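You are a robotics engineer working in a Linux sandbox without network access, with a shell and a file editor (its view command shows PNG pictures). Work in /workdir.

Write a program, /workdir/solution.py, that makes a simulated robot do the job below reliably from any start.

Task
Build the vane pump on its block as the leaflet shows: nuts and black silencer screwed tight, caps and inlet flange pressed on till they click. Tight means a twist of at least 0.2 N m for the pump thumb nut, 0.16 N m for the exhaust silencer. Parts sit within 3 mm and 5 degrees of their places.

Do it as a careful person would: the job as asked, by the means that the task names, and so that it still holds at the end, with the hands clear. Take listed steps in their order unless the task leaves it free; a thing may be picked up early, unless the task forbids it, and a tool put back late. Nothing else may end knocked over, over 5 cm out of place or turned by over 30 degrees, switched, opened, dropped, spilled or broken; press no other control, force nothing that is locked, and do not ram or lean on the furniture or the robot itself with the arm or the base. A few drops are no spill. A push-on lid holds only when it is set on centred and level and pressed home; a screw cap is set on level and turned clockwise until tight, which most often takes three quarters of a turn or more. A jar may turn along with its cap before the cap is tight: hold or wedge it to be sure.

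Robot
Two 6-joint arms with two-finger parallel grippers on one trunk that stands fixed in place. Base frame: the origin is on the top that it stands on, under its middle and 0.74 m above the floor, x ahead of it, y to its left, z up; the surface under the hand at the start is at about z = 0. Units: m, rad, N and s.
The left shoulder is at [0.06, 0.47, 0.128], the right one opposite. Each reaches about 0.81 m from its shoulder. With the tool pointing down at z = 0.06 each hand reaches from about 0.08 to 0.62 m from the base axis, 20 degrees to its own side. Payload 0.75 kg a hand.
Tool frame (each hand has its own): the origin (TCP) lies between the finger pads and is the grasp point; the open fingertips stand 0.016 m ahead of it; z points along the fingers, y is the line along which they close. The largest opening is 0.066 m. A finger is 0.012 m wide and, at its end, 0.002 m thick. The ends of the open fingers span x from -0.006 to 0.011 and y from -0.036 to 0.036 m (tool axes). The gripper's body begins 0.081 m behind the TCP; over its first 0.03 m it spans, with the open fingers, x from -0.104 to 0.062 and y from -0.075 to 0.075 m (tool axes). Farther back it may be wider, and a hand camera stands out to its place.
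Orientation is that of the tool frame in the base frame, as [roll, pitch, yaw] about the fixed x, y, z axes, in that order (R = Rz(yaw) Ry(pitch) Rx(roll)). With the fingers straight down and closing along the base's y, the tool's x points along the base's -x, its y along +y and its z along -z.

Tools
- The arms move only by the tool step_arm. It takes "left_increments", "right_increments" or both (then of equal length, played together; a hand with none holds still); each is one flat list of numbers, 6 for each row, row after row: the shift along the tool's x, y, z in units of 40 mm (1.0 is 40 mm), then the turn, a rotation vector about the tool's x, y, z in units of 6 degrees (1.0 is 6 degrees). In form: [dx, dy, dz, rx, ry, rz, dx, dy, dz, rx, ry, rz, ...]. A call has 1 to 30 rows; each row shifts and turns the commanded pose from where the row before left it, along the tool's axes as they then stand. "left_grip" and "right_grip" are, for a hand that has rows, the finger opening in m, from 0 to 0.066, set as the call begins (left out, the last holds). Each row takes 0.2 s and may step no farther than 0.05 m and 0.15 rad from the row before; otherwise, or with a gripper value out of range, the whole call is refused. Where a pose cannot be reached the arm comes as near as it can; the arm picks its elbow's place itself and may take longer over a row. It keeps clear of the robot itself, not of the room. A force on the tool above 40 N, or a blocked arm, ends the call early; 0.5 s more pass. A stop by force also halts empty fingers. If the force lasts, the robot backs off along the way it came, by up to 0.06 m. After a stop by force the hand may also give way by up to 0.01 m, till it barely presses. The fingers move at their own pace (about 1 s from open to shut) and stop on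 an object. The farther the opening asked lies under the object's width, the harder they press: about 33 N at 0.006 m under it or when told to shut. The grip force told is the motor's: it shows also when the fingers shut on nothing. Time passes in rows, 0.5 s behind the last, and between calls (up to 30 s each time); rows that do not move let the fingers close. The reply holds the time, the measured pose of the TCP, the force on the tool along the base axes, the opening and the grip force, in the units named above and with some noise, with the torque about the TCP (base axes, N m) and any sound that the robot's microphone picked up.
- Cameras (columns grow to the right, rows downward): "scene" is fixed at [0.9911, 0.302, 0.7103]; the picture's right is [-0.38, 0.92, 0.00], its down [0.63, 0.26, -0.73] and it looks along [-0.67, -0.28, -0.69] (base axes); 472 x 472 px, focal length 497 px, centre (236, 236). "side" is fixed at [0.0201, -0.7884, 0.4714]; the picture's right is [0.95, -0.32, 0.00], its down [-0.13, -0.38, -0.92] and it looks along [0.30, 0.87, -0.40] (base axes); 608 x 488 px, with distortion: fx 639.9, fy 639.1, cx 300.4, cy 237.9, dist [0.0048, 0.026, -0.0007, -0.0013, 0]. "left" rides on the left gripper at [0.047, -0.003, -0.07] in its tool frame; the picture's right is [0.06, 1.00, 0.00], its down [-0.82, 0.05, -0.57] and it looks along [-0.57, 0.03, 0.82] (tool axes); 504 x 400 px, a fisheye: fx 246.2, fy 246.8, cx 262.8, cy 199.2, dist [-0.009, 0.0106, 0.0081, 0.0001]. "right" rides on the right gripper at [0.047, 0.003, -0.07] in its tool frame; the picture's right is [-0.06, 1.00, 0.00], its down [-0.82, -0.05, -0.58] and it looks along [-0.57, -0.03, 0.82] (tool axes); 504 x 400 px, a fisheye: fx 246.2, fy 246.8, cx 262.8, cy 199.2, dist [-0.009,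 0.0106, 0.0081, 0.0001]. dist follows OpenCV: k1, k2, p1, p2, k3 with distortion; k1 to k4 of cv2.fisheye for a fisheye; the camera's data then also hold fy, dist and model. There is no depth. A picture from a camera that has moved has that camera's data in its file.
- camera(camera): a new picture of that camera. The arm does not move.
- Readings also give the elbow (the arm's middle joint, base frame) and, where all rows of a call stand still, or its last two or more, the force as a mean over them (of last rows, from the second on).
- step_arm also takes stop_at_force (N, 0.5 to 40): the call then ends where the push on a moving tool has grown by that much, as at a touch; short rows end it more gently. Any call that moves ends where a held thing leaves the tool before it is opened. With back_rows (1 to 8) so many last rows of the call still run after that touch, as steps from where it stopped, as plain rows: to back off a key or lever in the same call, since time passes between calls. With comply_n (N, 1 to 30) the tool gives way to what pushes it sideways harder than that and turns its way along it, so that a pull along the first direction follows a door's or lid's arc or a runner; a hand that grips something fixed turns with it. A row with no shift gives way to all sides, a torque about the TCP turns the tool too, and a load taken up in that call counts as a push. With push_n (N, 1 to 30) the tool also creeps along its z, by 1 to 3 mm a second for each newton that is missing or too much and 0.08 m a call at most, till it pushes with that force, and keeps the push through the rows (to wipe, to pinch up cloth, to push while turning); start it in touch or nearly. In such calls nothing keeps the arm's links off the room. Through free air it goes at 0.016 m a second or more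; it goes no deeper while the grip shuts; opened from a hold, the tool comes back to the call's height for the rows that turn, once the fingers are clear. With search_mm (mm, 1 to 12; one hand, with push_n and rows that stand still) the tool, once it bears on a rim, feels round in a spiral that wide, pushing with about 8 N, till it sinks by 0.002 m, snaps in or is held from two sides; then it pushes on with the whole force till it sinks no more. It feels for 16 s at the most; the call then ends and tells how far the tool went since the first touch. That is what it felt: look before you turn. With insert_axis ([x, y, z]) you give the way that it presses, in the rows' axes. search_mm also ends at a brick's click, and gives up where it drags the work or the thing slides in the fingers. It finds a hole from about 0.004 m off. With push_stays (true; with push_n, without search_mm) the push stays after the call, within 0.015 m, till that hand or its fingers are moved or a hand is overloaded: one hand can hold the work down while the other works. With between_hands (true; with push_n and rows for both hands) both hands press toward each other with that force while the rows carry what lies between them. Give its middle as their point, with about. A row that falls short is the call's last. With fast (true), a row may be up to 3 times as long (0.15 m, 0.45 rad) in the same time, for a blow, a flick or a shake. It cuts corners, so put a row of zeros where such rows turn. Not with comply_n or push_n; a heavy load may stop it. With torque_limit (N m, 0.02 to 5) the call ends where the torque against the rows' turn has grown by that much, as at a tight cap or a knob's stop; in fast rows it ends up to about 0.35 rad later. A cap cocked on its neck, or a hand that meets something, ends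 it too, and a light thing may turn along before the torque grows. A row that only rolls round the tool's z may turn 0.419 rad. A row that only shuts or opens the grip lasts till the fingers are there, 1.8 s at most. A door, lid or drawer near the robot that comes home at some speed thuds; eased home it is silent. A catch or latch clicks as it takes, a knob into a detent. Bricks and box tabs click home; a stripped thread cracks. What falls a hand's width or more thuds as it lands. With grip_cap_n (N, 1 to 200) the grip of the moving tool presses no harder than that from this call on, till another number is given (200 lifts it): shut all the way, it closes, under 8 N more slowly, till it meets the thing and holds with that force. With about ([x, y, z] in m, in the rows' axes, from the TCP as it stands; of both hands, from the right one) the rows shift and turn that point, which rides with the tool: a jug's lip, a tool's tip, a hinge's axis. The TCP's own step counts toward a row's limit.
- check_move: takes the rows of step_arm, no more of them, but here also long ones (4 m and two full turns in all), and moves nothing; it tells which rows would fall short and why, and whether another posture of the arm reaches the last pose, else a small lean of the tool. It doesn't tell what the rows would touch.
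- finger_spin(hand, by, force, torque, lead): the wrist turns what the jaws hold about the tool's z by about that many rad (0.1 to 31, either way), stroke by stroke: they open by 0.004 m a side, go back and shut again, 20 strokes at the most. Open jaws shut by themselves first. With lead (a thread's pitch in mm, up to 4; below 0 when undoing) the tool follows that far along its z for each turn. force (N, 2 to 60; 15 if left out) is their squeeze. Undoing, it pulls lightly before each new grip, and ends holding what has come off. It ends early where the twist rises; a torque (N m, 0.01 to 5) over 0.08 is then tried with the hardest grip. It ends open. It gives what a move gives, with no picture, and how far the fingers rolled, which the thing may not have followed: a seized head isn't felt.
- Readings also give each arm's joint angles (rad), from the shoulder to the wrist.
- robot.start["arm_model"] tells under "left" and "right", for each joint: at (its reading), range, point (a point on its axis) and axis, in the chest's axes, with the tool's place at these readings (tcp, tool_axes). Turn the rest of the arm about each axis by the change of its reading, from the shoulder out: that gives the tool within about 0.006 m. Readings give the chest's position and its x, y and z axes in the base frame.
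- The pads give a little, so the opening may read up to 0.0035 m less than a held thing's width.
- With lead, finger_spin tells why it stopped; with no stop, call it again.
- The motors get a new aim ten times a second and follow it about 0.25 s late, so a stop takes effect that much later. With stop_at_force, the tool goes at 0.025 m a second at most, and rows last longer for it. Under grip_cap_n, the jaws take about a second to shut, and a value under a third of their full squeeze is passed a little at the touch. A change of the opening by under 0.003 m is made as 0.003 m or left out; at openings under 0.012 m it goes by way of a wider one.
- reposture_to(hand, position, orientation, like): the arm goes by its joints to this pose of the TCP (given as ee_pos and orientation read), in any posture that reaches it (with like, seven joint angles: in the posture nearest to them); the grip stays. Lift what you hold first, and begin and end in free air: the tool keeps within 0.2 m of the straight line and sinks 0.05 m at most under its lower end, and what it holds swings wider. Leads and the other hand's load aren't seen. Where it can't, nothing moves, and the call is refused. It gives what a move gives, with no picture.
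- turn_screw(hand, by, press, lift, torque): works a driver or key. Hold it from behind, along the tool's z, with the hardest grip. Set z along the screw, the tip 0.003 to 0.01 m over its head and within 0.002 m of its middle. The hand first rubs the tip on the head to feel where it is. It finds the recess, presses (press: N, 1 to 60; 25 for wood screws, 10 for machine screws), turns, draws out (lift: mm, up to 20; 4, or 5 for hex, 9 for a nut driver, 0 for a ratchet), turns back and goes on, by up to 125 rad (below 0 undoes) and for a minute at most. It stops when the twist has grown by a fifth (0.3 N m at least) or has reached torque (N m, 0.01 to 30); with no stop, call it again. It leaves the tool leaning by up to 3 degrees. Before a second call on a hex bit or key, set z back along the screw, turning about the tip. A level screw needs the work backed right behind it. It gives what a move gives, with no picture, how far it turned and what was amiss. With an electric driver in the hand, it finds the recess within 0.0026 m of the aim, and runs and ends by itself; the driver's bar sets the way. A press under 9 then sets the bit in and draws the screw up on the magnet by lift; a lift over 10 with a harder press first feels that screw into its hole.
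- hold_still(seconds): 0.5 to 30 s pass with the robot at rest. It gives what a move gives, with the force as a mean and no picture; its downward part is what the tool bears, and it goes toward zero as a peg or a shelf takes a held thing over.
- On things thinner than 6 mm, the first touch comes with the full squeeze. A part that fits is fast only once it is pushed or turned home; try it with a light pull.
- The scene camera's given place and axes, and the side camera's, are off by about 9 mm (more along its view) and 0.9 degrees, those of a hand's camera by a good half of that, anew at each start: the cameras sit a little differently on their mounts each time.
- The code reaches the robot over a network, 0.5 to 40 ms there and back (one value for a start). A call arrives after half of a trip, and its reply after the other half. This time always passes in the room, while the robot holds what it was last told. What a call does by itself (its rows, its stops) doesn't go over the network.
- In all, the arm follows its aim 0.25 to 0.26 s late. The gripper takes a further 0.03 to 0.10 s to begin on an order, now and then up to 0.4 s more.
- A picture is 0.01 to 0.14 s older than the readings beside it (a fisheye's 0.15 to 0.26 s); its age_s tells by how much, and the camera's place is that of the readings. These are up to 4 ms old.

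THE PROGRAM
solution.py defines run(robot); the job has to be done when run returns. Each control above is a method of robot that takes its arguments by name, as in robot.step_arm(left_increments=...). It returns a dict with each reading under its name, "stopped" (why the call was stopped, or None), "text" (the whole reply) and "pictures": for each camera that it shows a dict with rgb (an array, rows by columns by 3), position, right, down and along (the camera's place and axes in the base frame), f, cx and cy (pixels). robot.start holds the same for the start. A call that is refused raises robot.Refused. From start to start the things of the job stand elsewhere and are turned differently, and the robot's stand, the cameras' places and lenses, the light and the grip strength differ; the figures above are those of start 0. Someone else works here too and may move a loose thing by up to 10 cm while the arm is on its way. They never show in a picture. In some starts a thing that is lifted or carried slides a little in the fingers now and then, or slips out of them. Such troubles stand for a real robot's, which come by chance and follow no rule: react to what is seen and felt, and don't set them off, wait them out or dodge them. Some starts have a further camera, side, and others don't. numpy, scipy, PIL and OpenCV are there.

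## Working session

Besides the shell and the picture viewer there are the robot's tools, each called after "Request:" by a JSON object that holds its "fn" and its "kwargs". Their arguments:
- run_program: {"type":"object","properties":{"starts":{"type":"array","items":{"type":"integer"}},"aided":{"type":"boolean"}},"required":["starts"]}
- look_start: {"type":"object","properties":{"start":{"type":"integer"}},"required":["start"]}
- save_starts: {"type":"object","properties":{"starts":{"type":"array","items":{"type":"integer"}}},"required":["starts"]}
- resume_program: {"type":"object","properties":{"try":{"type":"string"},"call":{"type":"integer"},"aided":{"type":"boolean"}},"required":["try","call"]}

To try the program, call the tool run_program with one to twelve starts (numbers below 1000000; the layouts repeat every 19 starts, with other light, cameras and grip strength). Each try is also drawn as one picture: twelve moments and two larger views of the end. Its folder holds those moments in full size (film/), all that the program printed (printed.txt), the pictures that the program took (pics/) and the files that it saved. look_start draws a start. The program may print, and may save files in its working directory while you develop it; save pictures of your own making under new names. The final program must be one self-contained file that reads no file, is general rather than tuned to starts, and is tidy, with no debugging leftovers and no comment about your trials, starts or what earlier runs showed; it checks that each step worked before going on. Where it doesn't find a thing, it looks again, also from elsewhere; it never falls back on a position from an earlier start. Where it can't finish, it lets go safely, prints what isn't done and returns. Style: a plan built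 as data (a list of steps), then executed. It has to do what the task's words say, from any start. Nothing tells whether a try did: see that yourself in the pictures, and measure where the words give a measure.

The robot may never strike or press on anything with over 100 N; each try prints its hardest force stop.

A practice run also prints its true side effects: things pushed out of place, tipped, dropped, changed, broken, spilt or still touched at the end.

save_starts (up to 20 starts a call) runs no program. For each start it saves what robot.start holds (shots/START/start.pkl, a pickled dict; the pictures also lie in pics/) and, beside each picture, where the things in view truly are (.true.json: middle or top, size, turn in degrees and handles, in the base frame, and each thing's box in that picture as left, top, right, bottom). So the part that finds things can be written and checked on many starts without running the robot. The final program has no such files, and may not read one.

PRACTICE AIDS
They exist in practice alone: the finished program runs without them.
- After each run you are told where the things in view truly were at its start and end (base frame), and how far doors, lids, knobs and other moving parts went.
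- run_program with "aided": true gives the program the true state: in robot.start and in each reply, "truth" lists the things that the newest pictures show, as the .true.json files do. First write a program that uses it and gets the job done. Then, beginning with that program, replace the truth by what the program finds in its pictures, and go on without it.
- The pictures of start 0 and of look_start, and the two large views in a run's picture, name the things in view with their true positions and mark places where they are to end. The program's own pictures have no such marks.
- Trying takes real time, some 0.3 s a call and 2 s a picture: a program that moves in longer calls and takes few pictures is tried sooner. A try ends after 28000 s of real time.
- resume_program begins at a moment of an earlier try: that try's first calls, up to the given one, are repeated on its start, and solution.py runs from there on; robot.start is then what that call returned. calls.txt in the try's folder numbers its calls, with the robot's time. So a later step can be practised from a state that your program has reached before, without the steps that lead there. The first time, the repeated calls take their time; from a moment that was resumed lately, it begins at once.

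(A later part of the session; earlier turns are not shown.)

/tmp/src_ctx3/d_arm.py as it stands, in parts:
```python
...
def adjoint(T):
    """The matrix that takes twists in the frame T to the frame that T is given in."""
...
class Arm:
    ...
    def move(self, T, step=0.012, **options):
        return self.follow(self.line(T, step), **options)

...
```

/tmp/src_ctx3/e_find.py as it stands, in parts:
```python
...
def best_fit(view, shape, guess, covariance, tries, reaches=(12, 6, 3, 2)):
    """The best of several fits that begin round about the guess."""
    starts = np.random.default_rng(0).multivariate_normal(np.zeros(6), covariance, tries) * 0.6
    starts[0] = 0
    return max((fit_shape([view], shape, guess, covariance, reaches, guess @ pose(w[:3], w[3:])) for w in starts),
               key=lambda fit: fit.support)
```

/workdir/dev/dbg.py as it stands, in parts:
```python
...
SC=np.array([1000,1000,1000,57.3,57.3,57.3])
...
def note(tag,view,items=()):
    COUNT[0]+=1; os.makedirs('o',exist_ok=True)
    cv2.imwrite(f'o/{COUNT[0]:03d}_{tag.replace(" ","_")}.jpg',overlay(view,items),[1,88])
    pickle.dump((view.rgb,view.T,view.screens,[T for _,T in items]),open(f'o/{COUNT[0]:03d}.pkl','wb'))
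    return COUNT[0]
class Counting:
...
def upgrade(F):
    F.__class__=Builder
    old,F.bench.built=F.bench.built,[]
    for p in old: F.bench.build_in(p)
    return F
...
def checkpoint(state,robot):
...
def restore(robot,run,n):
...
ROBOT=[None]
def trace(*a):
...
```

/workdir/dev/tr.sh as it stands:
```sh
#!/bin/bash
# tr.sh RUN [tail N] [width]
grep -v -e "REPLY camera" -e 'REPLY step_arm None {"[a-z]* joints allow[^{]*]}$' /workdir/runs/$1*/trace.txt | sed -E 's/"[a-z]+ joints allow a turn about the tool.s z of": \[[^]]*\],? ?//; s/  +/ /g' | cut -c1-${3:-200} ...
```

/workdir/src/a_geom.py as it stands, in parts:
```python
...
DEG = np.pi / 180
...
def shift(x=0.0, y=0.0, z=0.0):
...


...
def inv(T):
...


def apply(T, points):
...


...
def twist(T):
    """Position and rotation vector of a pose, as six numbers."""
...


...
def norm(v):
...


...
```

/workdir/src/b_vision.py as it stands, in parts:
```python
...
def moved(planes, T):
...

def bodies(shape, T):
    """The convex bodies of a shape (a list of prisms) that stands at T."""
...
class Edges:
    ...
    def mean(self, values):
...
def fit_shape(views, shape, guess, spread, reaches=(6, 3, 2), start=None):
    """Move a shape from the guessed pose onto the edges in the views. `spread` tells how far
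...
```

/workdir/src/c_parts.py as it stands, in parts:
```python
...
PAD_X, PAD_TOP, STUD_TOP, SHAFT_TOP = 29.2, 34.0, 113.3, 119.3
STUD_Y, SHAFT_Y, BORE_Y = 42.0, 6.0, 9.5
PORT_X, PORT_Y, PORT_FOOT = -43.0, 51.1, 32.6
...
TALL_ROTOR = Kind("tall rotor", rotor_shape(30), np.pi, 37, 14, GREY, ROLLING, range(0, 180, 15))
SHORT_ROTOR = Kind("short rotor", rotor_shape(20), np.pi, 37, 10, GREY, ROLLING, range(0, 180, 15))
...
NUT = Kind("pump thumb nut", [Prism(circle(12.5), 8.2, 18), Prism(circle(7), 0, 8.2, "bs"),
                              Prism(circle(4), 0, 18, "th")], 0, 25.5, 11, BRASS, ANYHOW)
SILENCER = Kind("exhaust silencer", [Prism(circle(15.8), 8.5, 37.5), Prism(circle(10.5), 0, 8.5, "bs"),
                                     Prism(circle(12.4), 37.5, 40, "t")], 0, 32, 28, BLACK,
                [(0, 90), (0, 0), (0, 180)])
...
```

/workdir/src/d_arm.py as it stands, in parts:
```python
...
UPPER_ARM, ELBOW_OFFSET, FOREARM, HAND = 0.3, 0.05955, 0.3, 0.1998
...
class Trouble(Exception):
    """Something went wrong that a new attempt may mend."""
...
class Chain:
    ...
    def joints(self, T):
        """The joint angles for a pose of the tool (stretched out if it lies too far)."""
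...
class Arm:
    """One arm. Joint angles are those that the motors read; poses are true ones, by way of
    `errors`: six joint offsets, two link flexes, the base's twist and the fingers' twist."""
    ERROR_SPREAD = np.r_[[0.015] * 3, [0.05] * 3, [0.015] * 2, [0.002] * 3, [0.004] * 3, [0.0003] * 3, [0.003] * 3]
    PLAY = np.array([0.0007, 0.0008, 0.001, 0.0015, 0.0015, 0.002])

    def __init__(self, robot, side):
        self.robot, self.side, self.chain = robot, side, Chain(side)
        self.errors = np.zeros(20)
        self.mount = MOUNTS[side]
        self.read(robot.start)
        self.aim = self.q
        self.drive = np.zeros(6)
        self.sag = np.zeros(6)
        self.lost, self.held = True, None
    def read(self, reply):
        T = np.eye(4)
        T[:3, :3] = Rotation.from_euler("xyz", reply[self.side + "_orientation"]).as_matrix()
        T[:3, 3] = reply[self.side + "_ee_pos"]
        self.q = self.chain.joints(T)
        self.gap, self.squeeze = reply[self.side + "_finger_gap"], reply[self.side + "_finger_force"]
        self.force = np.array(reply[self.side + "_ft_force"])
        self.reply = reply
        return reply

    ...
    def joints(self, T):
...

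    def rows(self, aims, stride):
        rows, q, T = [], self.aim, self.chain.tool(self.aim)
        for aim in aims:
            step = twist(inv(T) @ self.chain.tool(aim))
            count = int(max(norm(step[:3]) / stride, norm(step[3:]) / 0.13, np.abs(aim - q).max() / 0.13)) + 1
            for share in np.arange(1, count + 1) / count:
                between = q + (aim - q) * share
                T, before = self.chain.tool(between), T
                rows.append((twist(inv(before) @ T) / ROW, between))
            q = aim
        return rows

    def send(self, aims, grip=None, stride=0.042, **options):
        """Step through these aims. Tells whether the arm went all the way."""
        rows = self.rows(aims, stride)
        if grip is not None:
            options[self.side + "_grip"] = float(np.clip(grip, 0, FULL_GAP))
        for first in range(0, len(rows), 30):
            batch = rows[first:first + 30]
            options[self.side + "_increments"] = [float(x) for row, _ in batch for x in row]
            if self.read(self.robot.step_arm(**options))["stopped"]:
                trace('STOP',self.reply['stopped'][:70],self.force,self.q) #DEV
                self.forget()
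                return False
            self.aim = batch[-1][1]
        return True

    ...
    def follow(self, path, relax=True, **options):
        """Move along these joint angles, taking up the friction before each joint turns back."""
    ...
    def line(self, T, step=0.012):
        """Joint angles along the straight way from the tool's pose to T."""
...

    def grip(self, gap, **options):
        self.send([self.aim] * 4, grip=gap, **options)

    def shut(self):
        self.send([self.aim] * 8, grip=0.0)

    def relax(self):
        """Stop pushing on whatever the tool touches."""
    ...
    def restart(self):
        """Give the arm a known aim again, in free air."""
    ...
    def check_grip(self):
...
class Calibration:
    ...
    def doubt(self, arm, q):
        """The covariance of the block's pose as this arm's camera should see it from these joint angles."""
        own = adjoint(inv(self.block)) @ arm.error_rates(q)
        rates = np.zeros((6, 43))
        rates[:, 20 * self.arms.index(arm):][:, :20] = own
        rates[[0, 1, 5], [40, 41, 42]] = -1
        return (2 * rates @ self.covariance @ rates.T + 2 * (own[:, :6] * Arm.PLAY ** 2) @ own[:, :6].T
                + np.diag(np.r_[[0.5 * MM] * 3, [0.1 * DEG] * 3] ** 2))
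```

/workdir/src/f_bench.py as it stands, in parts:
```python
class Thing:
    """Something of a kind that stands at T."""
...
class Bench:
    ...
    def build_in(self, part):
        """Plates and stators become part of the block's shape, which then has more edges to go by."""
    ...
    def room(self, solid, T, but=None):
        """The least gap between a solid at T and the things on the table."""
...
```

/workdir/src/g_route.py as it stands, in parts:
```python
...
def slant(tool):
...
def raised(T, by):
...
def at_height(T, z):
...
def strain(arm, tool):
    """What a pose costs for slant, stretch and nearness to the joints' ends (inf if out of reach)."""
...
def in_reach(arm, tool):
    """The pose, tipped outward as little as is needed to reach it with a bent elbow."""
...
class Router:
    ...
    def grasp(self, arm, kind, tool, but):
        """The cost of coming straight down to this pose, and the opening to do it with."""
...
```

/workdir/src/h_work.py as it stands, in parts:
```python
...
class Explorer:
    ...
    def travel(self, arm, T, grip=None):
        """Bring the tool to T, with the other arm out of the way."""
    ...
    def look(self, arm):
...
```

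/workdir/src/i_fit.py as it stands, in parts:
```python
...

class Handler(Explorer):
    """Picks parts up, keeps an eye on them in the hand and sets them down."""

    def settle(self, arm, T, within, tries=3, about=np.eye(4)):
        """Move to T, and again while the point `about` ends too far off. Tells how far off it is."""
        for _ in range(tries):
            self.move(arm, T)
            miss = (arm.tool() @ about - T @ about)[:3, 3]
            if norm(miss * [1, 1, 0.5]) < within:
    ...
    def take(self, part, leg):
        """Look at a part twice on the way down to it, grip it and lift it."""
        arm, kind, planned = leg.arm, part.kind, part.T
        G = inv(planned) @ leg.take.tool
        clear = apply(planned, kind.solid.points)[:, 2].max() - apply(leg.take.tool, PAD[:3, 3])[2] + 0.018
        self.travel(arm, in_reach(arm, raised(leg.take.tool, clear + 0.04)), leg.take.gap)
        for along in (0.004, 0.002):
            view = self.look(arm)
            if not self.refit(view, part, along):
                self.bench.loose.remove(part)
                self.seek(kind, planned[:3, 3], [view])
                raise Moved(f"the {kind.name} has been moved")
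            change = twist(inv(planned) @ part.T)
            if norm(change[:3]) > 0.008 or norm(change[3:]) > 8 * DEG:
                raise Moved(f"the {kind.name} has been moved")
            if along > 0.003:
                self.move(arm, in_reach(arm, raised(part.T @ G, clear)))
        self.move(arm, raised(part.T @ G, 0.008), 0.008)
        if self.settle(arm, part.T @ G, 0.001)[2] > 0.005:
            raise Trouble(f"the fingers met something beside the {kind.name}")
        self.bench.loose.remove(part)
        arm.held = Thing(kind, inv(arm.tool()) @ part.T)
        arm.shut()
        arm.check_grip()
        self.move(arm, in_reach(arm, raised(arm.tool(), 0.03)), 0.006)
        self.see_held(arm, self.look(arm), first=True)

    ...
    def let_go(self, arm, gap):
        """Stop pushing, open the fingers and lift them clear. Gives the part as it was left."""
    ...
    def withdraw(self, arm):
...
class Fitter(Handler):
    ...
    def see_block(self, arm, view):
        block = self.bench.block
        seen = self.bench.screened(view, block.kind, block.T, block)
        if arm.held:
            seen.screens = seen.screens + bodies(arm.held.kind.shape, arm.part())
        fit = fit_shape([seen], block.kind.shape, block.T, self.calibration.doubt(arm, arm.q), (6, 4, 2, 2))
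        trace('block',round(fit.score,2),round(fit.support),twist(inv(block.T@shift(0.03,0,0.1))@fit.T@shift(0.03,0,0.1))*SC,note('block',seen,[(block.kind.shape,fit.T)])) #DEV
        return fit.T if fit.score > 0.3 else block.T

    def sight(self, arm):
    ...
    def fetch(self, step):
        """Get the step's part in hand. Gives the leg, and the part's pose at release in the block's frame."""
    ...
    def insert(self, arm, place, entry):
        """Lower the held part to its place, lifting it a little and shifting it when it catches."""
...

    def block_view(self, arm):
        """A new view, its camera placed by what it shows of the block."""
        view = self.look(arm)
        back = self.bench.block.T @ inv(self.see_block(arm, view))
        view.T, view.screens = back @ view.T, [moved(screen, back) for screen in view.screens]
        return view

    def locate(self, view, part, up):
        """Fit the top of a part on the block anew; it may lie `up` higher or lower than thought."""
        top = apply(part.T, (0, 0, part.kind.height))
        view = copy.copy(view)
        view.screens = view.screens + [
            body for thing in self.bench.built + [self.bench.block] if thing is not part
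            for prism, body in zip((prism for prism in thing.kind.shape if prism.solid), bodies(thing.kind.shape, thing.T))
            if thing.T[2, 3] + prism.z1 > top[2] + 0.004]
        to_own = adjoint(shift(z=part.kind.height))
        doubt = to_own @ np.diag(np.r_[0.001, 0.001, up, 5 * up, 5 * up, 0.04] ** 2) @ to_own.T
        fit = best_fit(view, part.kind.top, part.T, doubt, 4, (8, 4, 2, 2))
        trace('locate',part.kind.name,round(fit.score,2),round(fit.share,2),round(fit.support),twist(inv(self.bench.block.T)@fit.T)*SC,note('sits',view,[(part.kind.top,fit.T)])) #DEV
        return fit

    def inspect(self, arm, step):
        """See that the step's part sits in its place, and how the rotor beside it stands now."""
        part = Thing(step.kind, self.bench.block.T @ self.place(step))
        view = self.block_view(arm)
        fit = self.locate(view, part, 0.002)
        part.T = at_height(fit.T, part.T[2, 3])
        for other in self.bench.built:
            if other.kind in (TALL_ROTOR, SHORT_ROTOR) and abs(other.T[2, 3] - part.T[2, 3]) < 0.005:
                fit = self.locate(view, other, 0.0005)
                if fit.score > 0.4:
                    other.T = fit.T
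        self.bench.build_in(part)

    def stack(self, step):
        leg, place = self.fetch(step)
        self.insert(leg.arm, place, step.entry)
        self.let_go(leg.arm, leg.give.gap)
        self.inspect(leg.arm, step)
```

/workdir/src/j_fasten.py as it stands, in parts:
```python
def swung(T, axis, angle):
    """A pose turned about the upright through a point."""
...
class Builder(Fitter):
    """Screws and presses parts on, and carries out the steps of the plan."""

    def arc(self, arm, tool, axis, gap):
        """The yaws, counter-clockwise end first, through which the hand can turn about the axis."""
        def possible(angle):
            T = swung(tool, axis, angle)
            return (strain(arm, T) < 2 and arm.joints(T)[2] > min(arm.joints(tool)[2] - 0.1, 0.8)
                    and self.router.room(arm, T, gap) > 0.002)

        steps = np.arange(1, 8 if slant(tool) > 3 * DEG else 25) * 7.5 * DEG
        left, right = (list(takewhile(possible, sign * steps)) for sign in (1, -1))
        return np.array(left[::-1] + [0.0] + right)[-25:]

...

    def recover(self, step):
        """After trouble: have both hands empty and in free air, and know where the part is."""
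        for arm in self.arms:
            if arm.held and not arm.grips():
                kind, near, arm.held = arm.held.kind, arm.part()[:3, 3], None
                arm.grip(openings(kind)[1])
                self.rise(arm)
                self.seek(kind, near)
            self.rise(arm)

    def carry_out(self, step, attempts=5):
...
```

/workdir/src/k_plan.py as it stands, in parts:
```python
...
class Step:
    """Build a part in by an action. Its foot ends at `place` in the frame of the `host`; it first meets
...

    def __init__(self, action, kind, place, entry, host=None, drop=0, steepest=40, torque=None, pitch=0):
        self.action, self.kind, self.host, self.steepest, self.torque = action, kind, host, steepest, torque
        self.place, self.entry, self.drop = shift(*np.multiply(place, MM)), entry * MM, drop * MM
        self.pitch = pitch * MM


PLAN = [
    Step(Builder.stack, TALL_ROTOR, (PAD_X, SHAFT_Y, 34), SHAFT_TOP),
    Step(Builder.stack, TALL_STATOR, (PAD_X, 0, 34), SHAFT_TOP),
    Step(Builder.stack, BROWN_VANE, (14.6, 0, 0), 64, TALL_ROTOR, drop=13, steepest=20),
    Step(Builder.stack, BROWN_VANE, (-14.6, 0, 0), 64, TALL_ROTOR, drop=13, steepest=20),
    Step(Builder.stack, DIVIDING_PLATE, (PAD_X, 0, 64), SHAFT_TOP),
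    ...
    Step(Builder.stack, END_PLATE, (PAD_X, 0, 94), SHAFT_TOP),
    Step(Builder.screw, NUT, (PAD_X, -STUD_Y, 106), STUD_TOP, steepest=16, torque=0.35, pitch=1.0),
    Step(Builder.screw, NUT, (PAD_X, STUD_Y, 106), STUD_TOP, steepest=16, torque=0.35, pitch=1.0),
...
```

```bash
cd /workdir && python3 - <<'E'
def sub(f,a,b,n=1):
    s=open(f).read(); assert s.count(a)>=1,(f,a); open(f,'w').write(s.replace(a,b))
f='src/d_arm.py'
sub(f,"""    def rows(self, aims, stride):""","""    def rows(self, aims, stride, turn):""")
sub(f,"norm(step[3:]) / 0.13, np.abs(aim - q).max() / 0.13","norm(step[3:]) / turn, np.abs(aim - q).max() / turn")
sub(f,"def send(self, aims, grip=None, stride=0.042, **options):","def send(self, aims, grip=None, stride=0.042, turn=0.13, **options):")
sub(f,"""        rows = self.rows(aims, stride)
""","""        rows = self.rows(aims, stride, turn)
        if turn > 0.14:
            options["fast"] = True
""")
sub(f,"""        self.force = np.array(reply[self.side + "_ft_force"])
""","""        self.force, self.torque = np.array(reply[self.side + "_ft_force"]), np.array(reply[self.side + "_torque"])
""")
sub(f,"""    PLAY = np.array([0.0007, 0.0008, 0.001, 0.0015, 0.0015, 0.002])
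""","""    PLAY = np.array([0.0007, 0.0008, 0.001, 0.0015, 0.0015, 0.002])
    FLEX = np.array([0.0015, 0.002, 0.002, 0.007, 0.005, 0.012])
""")
sub(f,"2 * (own[:, :6] * Arm.PLAY ** 2) @ own[:, :6].T\n","(own[:, :6] * Arm.FLEX ** 2) @ own[:, :6].T\n")
sub(f,"""    def grip(self, gap, **options):
        self.send([self.aim] * 4, grip=gap, **options)

    def shut(self):
        self.send([self.aim] * 8, grip=0.0)
""","""    def grip(self, gap):
        \"\"\"Set the fingers' opening (0 to squeeze), and wait for them.\"\"\"
        for _ in range(3):
            self.send([self.aim] * 2, grip=gap)
            if self.gap > gap - 0.003 if gap else self.squeeze > 10:
                break
""")
f='src/i_fit.py'
sub(f,"arm.shut()","arm.grip(0)")
sub(f,"fit = fit_shape([seen], block.kind.shape, block.T, self.calibration.doubt(arm, arm.q), (6, 4, 2, 2))","fit = best_fit(seen, block.kind.shape, block.T, self.calibration.doubt(arm, arm.q), 2, (9, 5, 3, 2, 2))")
s=open(f).read(); a=s.index('    def block_view'); b=s.index('    def stack')
s=s[:a]+'''    def block_view(self, arm):
        """A new view, its camera placed by what it shows of the block; and the block as the arm finds it."""
        view = self.look(arm)
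        block = self.see_block(arm, view)
        back = self.bench.block.T @ inv(block)
        view.T, view.screens = back @ view.T, [moved(screen, back) for screen in view.screens]
        return view, block

    def locate(self, view, part, along, up, sunk=False):
        """Fit a part on the block anew. Of one that is sunk into others, only the top shows."""
        level = part.T[2, 3] + (part.kind.height + 0.004 if sunk else 0.004)
        view, shape = copy.copy(view), part.kind.top if sunk else part.kind.shape
        for thing in (thing for thing in self.bench.built + [self.bench.block] if thing is not part):
            view.screens = view.screens + bodies([prism for prism in thing.kind.shape if thing.T[2, 3] + prism.z1 > level
                                                  and not encloses(part, thing, prism)], thing.T)
        to_own = adjoint(shift(z=part.kind.height / 2))
        doubt = np.r_[along, along, up, 8 * along, 8 * along, 0.04 if part.kind.period else 0.001]
        fit = best_fit(view, shape, part.T, to_own @ np.diag(doubt ** 2) @ to_own.T, 4, (8, 4, 2, 2))
        trace('locate',part.kind.name,round(fit.score,2),round(fit.share,2),round(fit.support),twist(inv(self.bench.block.T)@fit.T)*SC,note('sits',view,[(shape,fit.T)])) #DEV
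        return fit

    def inspect(self, arm, step):
        """See that the step's part sits in its place, and how the rotor beside it stands now."""
        part = Thing(step.kind, self.bench.block.T @ self.place(step))
        view, _ = self.block_view(arm)
        fit = self.locate(view, part, 0.001, 0.002, step.host is not None)
        part.T = at_height(fit.T, part.T[2, 3])
        for other in self.bench.built:
            if other.kind in (TALL_ROTOR, SHORT_ROTOR) and abs(other.T[2, 3] - part.T[2, 3]) < 0.005:
                fit = self.locate(view, other, 0.0005, 0.0005, True)
                if fit.score > 0.4:
                    other.T = fit.T
        self.bench.build_in(part)

'''+s[b:]
s=s.replace('''class Handler(''','''def encloses(part, thing, prism):
    """Whether a round part sits over this slim prism of a thing."""
    middle = apply(thing.T, (*prism.outline[:, :2].mean(0), 0))
    return not part.kind.period and np.ptp(prism.outline[:, 1]) < 0.015 and norm((middle - part.T[:3, 3])[:2]) < 0.004


class Handler(''')
open(f,'w').write(s)
s=open('src/j_fasten.py').read(); a=s.index('    def arc('); b=s.index('    def recover')
s=s[:a]+'''    def arc(self, arm, kind, tool, axis, but=None):
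        """The yaws, counter-clockwise end first, through which the hand can turn about the axis."""
        def possible(angle):
            T = swung(tool, axis, angle)
            return (strain(arm, T) < 2 and arm.joints(T)[2] > min(arm.joints(tool)[2] - 0.1, 0.8)
                    and self.router.room(arm, T, kind.width + 0.011, but) > 0.003)

        left, right = (list(takewhile(possible, sign * np.arange(1, 17) * 7.5 * DEG)) for sign in (1, -1))
        return np.array(left[::-1] + [0.0] + right)

    def swing(self, arm, tool, axis, arc, **options):
        """Turn the hand through the arc, the faster the less the wrist has to go round."""
        turn = np.clip(0.0045 / (0.0033 + HAND * np.sin(slant(tool))), 0.07, 0.35)
        angles = np.linspace(arc[0], arc[-1], int(abs(arc[0] - arc[-1]) / (0.9 * turn)) + 2)[1:]
        return arm.follow([arm.joints(swung(tool, axis, angle)) for angle in angles], turn=turn, **options)

    def start(self, step):
        """Set the part on its thread and turn it till a light pull shows that it has caught."""
        leg, place = self.fetch(step)
        arm, place = leg.arm, at_height(place, step.entry)
        end = self.bench.block.T @ place
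        arc = self.arc(arm, step.kind, end @ inv(arm.held.T), end[:3, 3])
        trace('arc',arc[[0,-1]]/DEG) #DEV
        for _ in range(4):
            end = self.insert(arm, swung(place, place[:3, 3], arc[0]), step.entry) @ place
            tool = end @ inv(arm.held.T)
            self.swing(arm, raised(tool, -0.005), end[:3, 3], arc, relax=False)
            low = arm.tool()[2, 3]
            arm.follow(arm.line(raised(arm.tool(), 0.01), 0.003), relax=False)
            arm.check_grip()
            trace('pulled',(arm.tool()[2,3]-low)*1000,arm.force,twist(inv(place)@inv(self.sight(arm))@arm.part())*SC) #DEV
            if arm.tool()[2, 3] - low < 0.005:
                self.let_go(arm, leg.give.gap)
                return self.bench.build_in(Thing(step.kind, self.bench.block.T @ place))
        raise Trouble(f"the {step.kind.name} doesn't catch on its thread")

    def tighten(self, step):
        """Turn the part, stroke by stroke, till it is down and resists with the step's torque."""
        kind, seat = step.kind, self.bench.block.T @ self.place(step)
        part = min(self.bench.built, key=lambda thing: norm(thing.T[:3, 3] - seat[:3, 3]))
        options = self.router.options(kind, seat, part, step.steepest)
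        (arm, _), grasp = min(options.items(), key=lambda item: item[1].cost)
        arc, gap = self.arc(arm, kind, grasp.tool, seat[:3, 3], part), kind.width + 0.011
        trace('arc',arm.side,slant(grasp.tool)/DEG,arc[[0,-1]]/DEG) #DEV
        hold = inv(seat) @ grasp.tool
        rise = part.T[2, 3] - seat[2, 3]
        self.travel(arm, in_reach(arm, raised(swung(grasp.tool, seat[:3, 3], arc[0]), rise + 0.03)), gap)
        firm = 0
        for stroke in range(60):
            if stroke % 4 == 0:
                view, block = self.block_view(arm)
                fit = self.locate(view, part, 0.0003, 0.002)
                end = block @ self.place(step)
                axis = end[:3, 3]
            if stroke == 0:
                self.move(arm, swung(raised(end @ hold, rise), axis, arc[0]), 0.006)
            arm.grip(0)
            trace('shut',arm.gap,arm.squeeze,(arm.tool()@inv(hold))[:3,3]*1000-axis*1000) #DEV
            turned = self.swing(arm, raised(end @ hold, rise - 0.003), axis, arc, relax=False)
            t1=-arm.torque@arm.tool()[:3,2]; lag=(arm.aim-arm.q)*1000 #DEV
            arm.send([arm.aim] * 3)
            resisting = -arm.torque @ arm.tool()[:3, 2]
            trace('turned',turned,'lag',lag,'tz',round(t1,3),round(resisting,3),'F',arm.force,'gap',arm.gap,'rise',round(rise*1000,1)) #DEV
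            firm += resisting > step.torque + 0.05
            rise = max(rise - step.pitch * (arc[0] - arc[-1]) / (2 * np.pi), 0)
            part.T = raised(seat, rise)
            arm.relax()
            arm.grip(gap)
            if firm > 2:
                break
            if arm.lost:
                arm.restart()
            self.swing(arm, raised(end @ hold, rise), axis, arc[::-1])
        self.withdraw(arm)
        self.locate(self.block_view(arm)[0], part, 0.0003, 0.002)

'''+s[b:]
open('src/j_fasten.py','w').write(s)
f='src/k_plan.py'
s=open(f).read(); a=s.index('    Step(Builder.screw')
s=s[:a]+'''    Step(Builder.start, NUT, (PAD_X, -STUD_Y, 106), STUD_TOP, steepest=10),
    Step(Builder.tighten, NUT, (PAD_X, -STUD_Y, 106), steepest=10, torque=0.2, pitch=1.2),
    Step(Builder.start, NUT, (PAD_X, STUD_Y, 106), STUD_TOP, steepest=10),
    Step(Builder.tighten, NUT, (PAD_X, STUD_Y, 106), steepest=10, torque=0.2, pitch=1.2),
    Step(Builder.start, SILENCER, (PORT_X, -PORT_Y, PORT_FOOT), 38.6, steepest=10),
    Step(Builder.tighten, SILENCER, (PORT_X, -PORT_Y, PORT_FOOT), steepest=10, torque=0.16, pitch=1.2),
]
'''
open(f,'w').write(s.replace('place, entry, host','place, entry=0, host'))
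E
cat > dev/y2.py <<'E'

def run(robot):
    robot=ROBOT[0]=Counting(robot); F=upgrade(restore(robot,'024_start0',395))
    for s in PLAN[10:]:
        trace('=====',s.action.__name__,s.kind.name,F.arms[0].reply.get('time_s')); F.carry_out(s,2); checkpoint(F,robot)
E
python3 dev/build.py a,b,c,d,e,f,g,h,i,j,k,dev/dbg.py,dev/y2.py
```

```text
1839 lines
```

Request:
{"fn": "resume_program", "kwargs": {"try": "024_start0", "call": 395, "aided": true}}

```text
start 0: the program ran to its end; ended at 2130 s after 711 calls; force stops 15, the hardest at 60 N; side effects: none; picture: runs/031_start0/film.png
truly, at the start (base frame, m): tall rotor middle [0.231, 0.293, 0.015], turned -158.0 degrees; tall stator middle [0.141, 0.097, 0.015], turned -82.0 degrees; dividing plate middle [0.441, 0.218, 0.005], turned 93.0 degrees; short rotor middle [0.236, -0.108, 0.01], turned -94.0 degrees; short stator middle [0.48, -0.156, 0.01], turned -164.0 degrees; end plate middle [0.288, -0.252, 0.006], turned 28.0 degrees; brown vane middle [0.24, 0.104, 0.019], turned -90.0 degrees; brown vane middle [0.24, 0.068, 0.019], turned -90.0 degrees; black vane middle [0.24, 0.032, 0.014], turned -90.0 degrees; black vane middle [0.24, -0.004, 0.014], turned -90.0 degrees; pump thumb nut middle [0.388, -0.211, 0.009], turned -166.0 degrees; pump thumb nut middle [0.321, -0.16, 0.009], turned -79.0 degrees; shaft cap middle [0.41, -0.283, 0.009], turned -96.0 degrees; inlet flange middle [0.264, 0.212, 0.015], turned 2.0 degrees; ballast cap middle [0.643, 0.255, 0.009], turned 42.0 degrees; exhaust silencer middle [0.521, -0.073, 0.016], turned 153.0 degrees
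truly, at the end (base frame, m): tall stator middle [0.39, 0.05, 0.049], turned -90.0 degrees; dividing plate middle [0.39, 0.05, 0.069], turned -90.0 degrees; short stator middle [0.391, 0.05, 0.084], turned -90.0 degrees; end plate middle [0.39, 0.051, 0.1], turned -90.0 degrees; pump thumb nut middle [0.39, 0.092, 0.115], turned 49.0 degrees; pump thumb nut middle [0.39, 0.008, 0.115], turned -158.0 degrees; shaft cap middle [0.41, -0.283, 0.009], turned -96.0 degrees; inlet flange middle [0.264, 0.212, 0.015], turned 2.0 degrees; ballast cap middle [0.643, 0.255, 0.009], turned 42.0 degrees; exhaust silencer middle [0.318, -0.001, 0.052], turned 26.0 degrees; pump leaflet middle [0.682, 0.012, 0.133], turned -90.0 degrees
```

```bash
cd /workdir; dev/tr.sh 031 900 130 | grep -v -e "^....*settle" -e refit -e "] held" -e "] block" -e "] shut" -e lower| head -90
```

```text
[395] ===== start pump thumb nut None
[395] route pump thumb nut ['right 7/8 (0.1,0.9) [0.39 0.01]']
[409] arc [ 7.5 -30. ]
[419] INSERTED [-0.38 -0.09 -0.6 -0.02 0.33 -0.14]
[422] pulled 0.2359377651512118 [-15.3 -23.3 -14.8] [ -0.49 -0.08 -0.54 -0.11 0.21 -29.53]
[426] CHECKPOINT
[426] ===== tighten pump thumb nut None
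[426] arc left 7.500000000000061 [ 52.5 -37.5]
[430] locate pump thumb nut 0.85 0.98 20 [ 29.09 -42.01 112.52 0. -0. -135.01] 13
[434] turned True lag [ -3.51 5.39 -30.16 -3.03 17.82 -9.51] tz 0.057 0.089 F [-17.1 19.8 0. ] gap 0.0248 rise 7.3
[440] turned True lag [ -4.44 3.12 -32.52 0.43 19.26 -7.94] tz 0.056 0.009 F [-14.9 17.5 0. ] gap 0.0246 rise 7.0
[446] turned True lag [ -2.37 9.9 -36.13 -1.22 16.76 -5.1 ] tz 0.076 0.048 F [-18.3 21.4 0.9] gap 0.0246 rise 6.7
[452] turned True lag [ -1.68 9.02 -35.64 -0.39 14.56 -6.95] tz 0.023 0.041 F [-17.8 21.6 0.1] gap 0.0243 rise 6.4
[456] locate pump thumb nut 0.82 0.99 20 [ 29.11 -42.01 111.36 -0. 0.01 0. ] 15
[459] turned True lag [ -2.91 10.97 -40.41 -1.57 23.55 -11.51] tz 0.056 0.049 F [-15.9 18.5 0.2] gap 0.0243 rise 6.1
[465] turned True lag [ -1.85 8.81 -41.1 -1.84 23.38 -3.21] tz 0.086 0.042 F [-16.3 19.7 0.2] gap 0.0243 rise 5.8
[471] turned True lag [ -1.24 12.17 -42.01 1.06 19.21 -3.79] tz 0.056 0.064 F [-17.5 20.6 0. ] gap 0.0243 rise 5.5
[477] turned True lag [ -1.46 14.37 -42.05 2.94 18.47 -10.25] tz 0.072 0.053 F [-16.5 21.1 0.3] gap 0.0243 rise 5.2
[481] locate pump thumb nut 0.82 0.99 20 [ 29.13 -41.98 110.33 -0.01 0.02 0. ] 17
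[484] turned True lag [ -1.52 11.89 -36.25 4.72 14.87 -5.81] tz 0.046 0.087 F [-19.1 22.5 0.6] gap 0.0243 rise 4.9
[490] turned True lag [ -1.53 5.36 -34.13 3.89 14.53 -7.01] tz 0.044 0.058 F [-16.6 19.4 0. ] gap 0.0243 rise 4.6
[496] turned True lag [ -0.87 9.62 -35.82 0.7 16.05 -5.59] tz 0.052 0.059 F [-17.4 21. -0.4] gap 0.0243 rise 4.3
[502] turned True lag [ -1.84 5.98 -33.54 2.73 15.46 -5.42] tz -0.002 0.031 F [-16.8 20.8 0.5] gap 0.0243 rise 4.0
[506] locate pump thumb nut 0.84 0.98 20 [ 29.16 -41.96 109.19 -0. 0.01 0. ] 19
[509] turned True lag [ -0.38 9.67 -35.33 -0.4 10.41 -8.62] tz 0.068 0.15 F [-5.8 5.9 4.9] gap 0.0243 rise 3.7
[515] turned True lag [ -0.01 13.3 -43.68 -2.71 20.88 -6.66] tz 0.054 0.068 F [-17.2 21.8 -0.5] gap 0.0243 rise 3.4
[521] turned True lag [ -0.9 6.32 -46.47 -0.37 24.09 -2.92] tz 0.043 0.047 F [-19.1 21.6 -2.2] gap 0.0243 rise 3.1
[527] turned True lag [ -0.32 5.27 -33.9 -0.73 13.31 -5.41] tz 0.039 0.061 F [-19.6 24.4 -0.1] gap 0.0243 rise 2.8
[531] locate pump thumb nut 0.85 0.98 21 [ 29.1 -42. 108.32 -0. 0.01 0. ] 21
[534] turned True lag [ -0.69 0.46 -25.32 -1.59 7.31 0.47] tz 0.048 0.043 F [-10.1 13. 1.4] gap 0.0243 rise 2.5
[540] turned True lag [ -0.45 1.31 -26.4 0.21 7.78 -4.1 ] tz 0.113 0.066 F [-18.5 22. 0. ] gap 0.0243 rise 2.2
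[546] turned True lag [ 0.44 17.52 -43.78 -2.03 20.89 -4.4 ] tz 0.114 0.094 F [-7.3 8.6 4.9] gap 0.0243 rise 1.9
[552] turned True lag [ -0.58 3.07 -31.14 0.54 12.81 -2.84] tz 0.044 0.029 F [-19.2 22.5 1.2] gap 0.0243 rise 1.6
[556] locate pump thumb nut 0.84 0.98 20 [ 29.18 -41.95 107.22 -0. 0.01 0. ] 23
[559] turned True lag [ -0.44 4.43 -27.3 0.8 10.94 -2.99] tz 0.125 0.134 F [-19.3 22.7 0.1] gap 0.0243 rise 1.3
[565] turned True lag [ 0.56 0.49 -23.91 -2.63 12.66 0.48] tz 0.091 0.09 F [-18.8 21.4 0.2] gap 0.0243 rise 1.0
[571] turned True lag [ -1.01 -8.36 -11.71 1.22 4.09 -4.49] tz 0.076 0.069 F [-18.6 23. -0.1] gap 0.0244 rise 0.7
[577] turned True lag [ 0.71 -5.28 -19.62 3.57 7.15 -5.33] tz 0.098 0.04 F [-18.9 22.8 -0.5] gap 0.0244 rise 0.4
[581] locate pump thumb nut 0.86 0.98 21 [ 29.14 -42.02 106.7 -0. 0.01 0. ] 25
[584] turned True lag [ 1.56 0.49 -25.69 1.23 11.56 -6.41] tz 0.177 0.158 F [-18.4 22.1 -0.3] gap 0.0244 rise 0.1
[590] turned True lag [ 1.47 -2.49 -18.59 -1.76 8.63 -4.32] tz 0.157 0.129 F [-19.8 22.1 0.1] gap 0.0246 rise 0
[596] turned True lag [ 3.07 -4.63 -16.64 -1.8 3.7 -7.79] tz 0.104 0.162 F [-20.7 24. -0.3] gap 0.0248 rise 0
[602] turned True lag [ 3.4 0.24 -23.59 -0.4 8.36 -7.58] tz 0.188 0.122 F [-18.6 21.4 0.2] gap 0.0248 rise 0
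[606] locate pump thumb nut 0.84 0.99 20 [ 29.13 -41.99 106.64 -0. 0.01 0. ] 27
[609] turned True lag [ 5.25 13.41 -46.67 3.82 22.71 -3.82] tz 0.166 0.144 F [-17.8 22.6 0. ] gap 0.0248 rise 0
[615] turned True lag [ 5.76 5.69 -33.2 -0.61 15.7 -7.88] tz 0.203 0.201 F [-19.3 23. 0.2] gap 0.0248 rise 0
[621] turned True lag [ 3.87 1.31 -21.64 3.82 7.52 -6.97] tz 0.175 0.134 F [-2.8 2.2 5.2] gap 0.0248 rise 0
[627] turned True lag [ 5.67 3.27 -26.53 2.9 11.81 -7.34] tz 0.173 0.129 F [-19.2 21.1 0. ] gap 0.0248 rise 0
[631] locate pump thumb nut 0.84 0.99 20 [ 29.14 -42. 106.63 -0. 0.01 0. ] 29
[634] turned True lag [ 7.63 4.53 -28.7 1.58 10.21 -8.27] tz 0.214 0.217 F [-18.2 22. 1.1] gap 0.0248 rise 0
[640] turned True lag [ 7.86 7.59 -37.25 2.51 17.76 -7.19] tz 0.237 0.241 F [-18.2 21.9 -0.1] gap 0.0249 rise 0
[646] turned True lag [ 8.45 2.46 -29.45 1.52 12.67 -6.13] tz 0.201 0.13 F [ 3.2 -4.2 9.3] gap 0.0249 rise 0
[652] turned True lag [ 8.46 1.4 -34.46 4.39 14.73 -7.06] tz 0.26 0.257 F [-13.5 16.6 -0.2] gap 0.0249 rise 0
[656] locate pump thumb nut 0.83 0.98 20 [ 29.12 -41.99 106.66 -0. 0.01 0. ] 31
[659] turned True lag [ 8.12 3.28 -32.31 4.25 14.36 -8.51] tz 0.272 0.231 F [-18.3 21.5 0.6] gap 0.0249 rise 0
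[665] turned True lag [ 8.76 -1.68 -25.79 3.59 8.29 -8.09] tz 0.292 0.164 F [-18.3 22.1 -0.4] gap 0.0249 rise 0
[671] turned True lag [ 7.34 0.38 -27.04 4.63 12.08 -11.57] tz 0.293 0.25 F [-17.6 21.8 0.3] gap 0.0249 rise 0
[677] turned True lag [ 8.32 0.13 -31.21 5.88 12.69 -13.33] tz 0.283 0.244 F [-19.3 22.8 -0.3] gap 0.0249 rise 0
[681] locate pump thumb nut 0.85 0.99 20 [ 29.14 -41.98 106.63 -0.01 0.01 0. ] 33
[684] turned True lag [ 10.94 -7.03 -11.97 -1.95 1.6 -1.77] tz 0.264 0.257 F [ 11.8 -16.2 15.5] gap 0.0249 rise 0
[690] turned True lag [ 10.91 -4.44 -27.02 -1.24 14.34 -9.59] tz 0.303 0.267 F [-18.8 22.8 -1.6] gap 0.0249 rise 0
[695] locate pump thumb nut 0.87 0.98 21 [ 29.26 -41.92 106.6 -0. 0. 0. ] 35
[695] CHECKPOINT
[695] ===== start pump thumb nut None
[695] route pump thumb nut ['right 0/0 (0.0,0.0) [ 0.2 -0.06]', 'left 0/0 (0.0,0.2) [0.4 0.09]']
[715] route pump thumb nut ['left 0/0 (0.0,0.2) [0.4 0.09]']
[731] arc [ 120. -120.]
[741] INSERTED [-0.09 0.77 1.93 0.14 -0.15 -0.05]
[744] pulled 0.3839446175956662 [-16.6 20.2 -23.1] [ 0.61 -0.07 -1.41 2.02 -0.72 -119.97]
[748] CHECKPOINT
[748] ===== tighten pump thumb nut None
[748] arc left 0.0 [ 120. -120.]
[752] locate pump thumb nut 0.88 0.99 21 [ 29.17 41.88 112. 0. -0. 60. ] 52
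[756] turned True lag [ 17.74 -38.28 -12. 1.41 10.39 11.31] tz 0.069 0.031 F [ 13.5 -15.5 1.1] gap 0.0246 rise 7.3
[762] turned True lag [ 16.44 -39.14 -8.35 -2.63 3.93 8.3 ] tz 0.048 0.024 F [ 12.5 -14.1 2.4] gap 0.0246 rise 6.5
[768] turned True lag [ 16.49 -39.88 -3.02 2.04 -0.12 12.79] tz 0.02 0.042 F [ 12.8 -15. 2.1] gap 0.0246 rise 5.7
[774] turned True lag [ 17.97 -45.25 1.29 1.62 -2.67 10.1 ] tz 0.068 0.061 F [ 8.8 -10. -3.2] gap 0.0248 rise 4.9
[778] locate pump thumb nut 0.91 1.0 22 [ 29.11 41.82 109.46 0.01 -0. -0. ] 54
[781] turned True lag [ 17.56 -40.55 -0.93 3.11 -4.51 3.52] tz 0.03 0.019 F [ 14.9 -15.3 3.9] gap 0.0248 rise 4.1
[787] turned True lag [ 16.7 -32.5 -17.73 0.48 10.72 4.18] tz 0.032 0.051 F [ 16. -16.5 5.3] gap 0.0248 rise 3.3
[793] turned True lag [ 19.16 -37.08 -9.05 1.35 4.7 9.35] tz 0.051 0.071 F [ 17.2 -17.5 4.5] gap 0.0248 rise 2.5
[799] turned True lag [ 15.14 -36.17 -13.29 2.01 5.47 -8.81] tz 0.32 0.272 F [ 11.4 -14.6 1.5] gap 0.0243 rise 1.7
[803] locate pump thumb nut 0.88 0.99 21 [ 29.17 41.78 107.02 0.01 -0. 0. ] 56
[805] REPLY step_arm stopped in row 20 (left hand): the force on the tool passed its limit at 40 N (the readings are from after th
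[805] STOP stopped in row 20 (left hand): the force on the tool passed its limit [-2.4 6.6 0.2] [ 0.82 0.54 1.13 -0.02 1.47 -1.88]
[806] turned False lag [0. 0. 0. 0. 0. 0.] tz 0.088 0.022 F [ 5.2 -0.3 -2.1] gap 0.0 rise 0.9
[812] REPLY step_arm stopped in row 10 (left hand): the force on the tool passed its limit at 40 N (the readings are from after th
[812] STOP stopped in row 10 (left hand): the force on the tool passed its limit [ 3.4 -4. 2.1] [0.86 0.55 1.11 0.03 1.56 1. ]
[813] turned False lag [0. 0. 0. 0. 0. 0.] tz 0.003 -0.03 F [ 3.2 -3.3 2.3] gap 0.0 rise 0.1
[817] REPLY step_arm stopped in row 11 (left hand): the force on the tool passed its limit at 60 N (the readings are from after th
```

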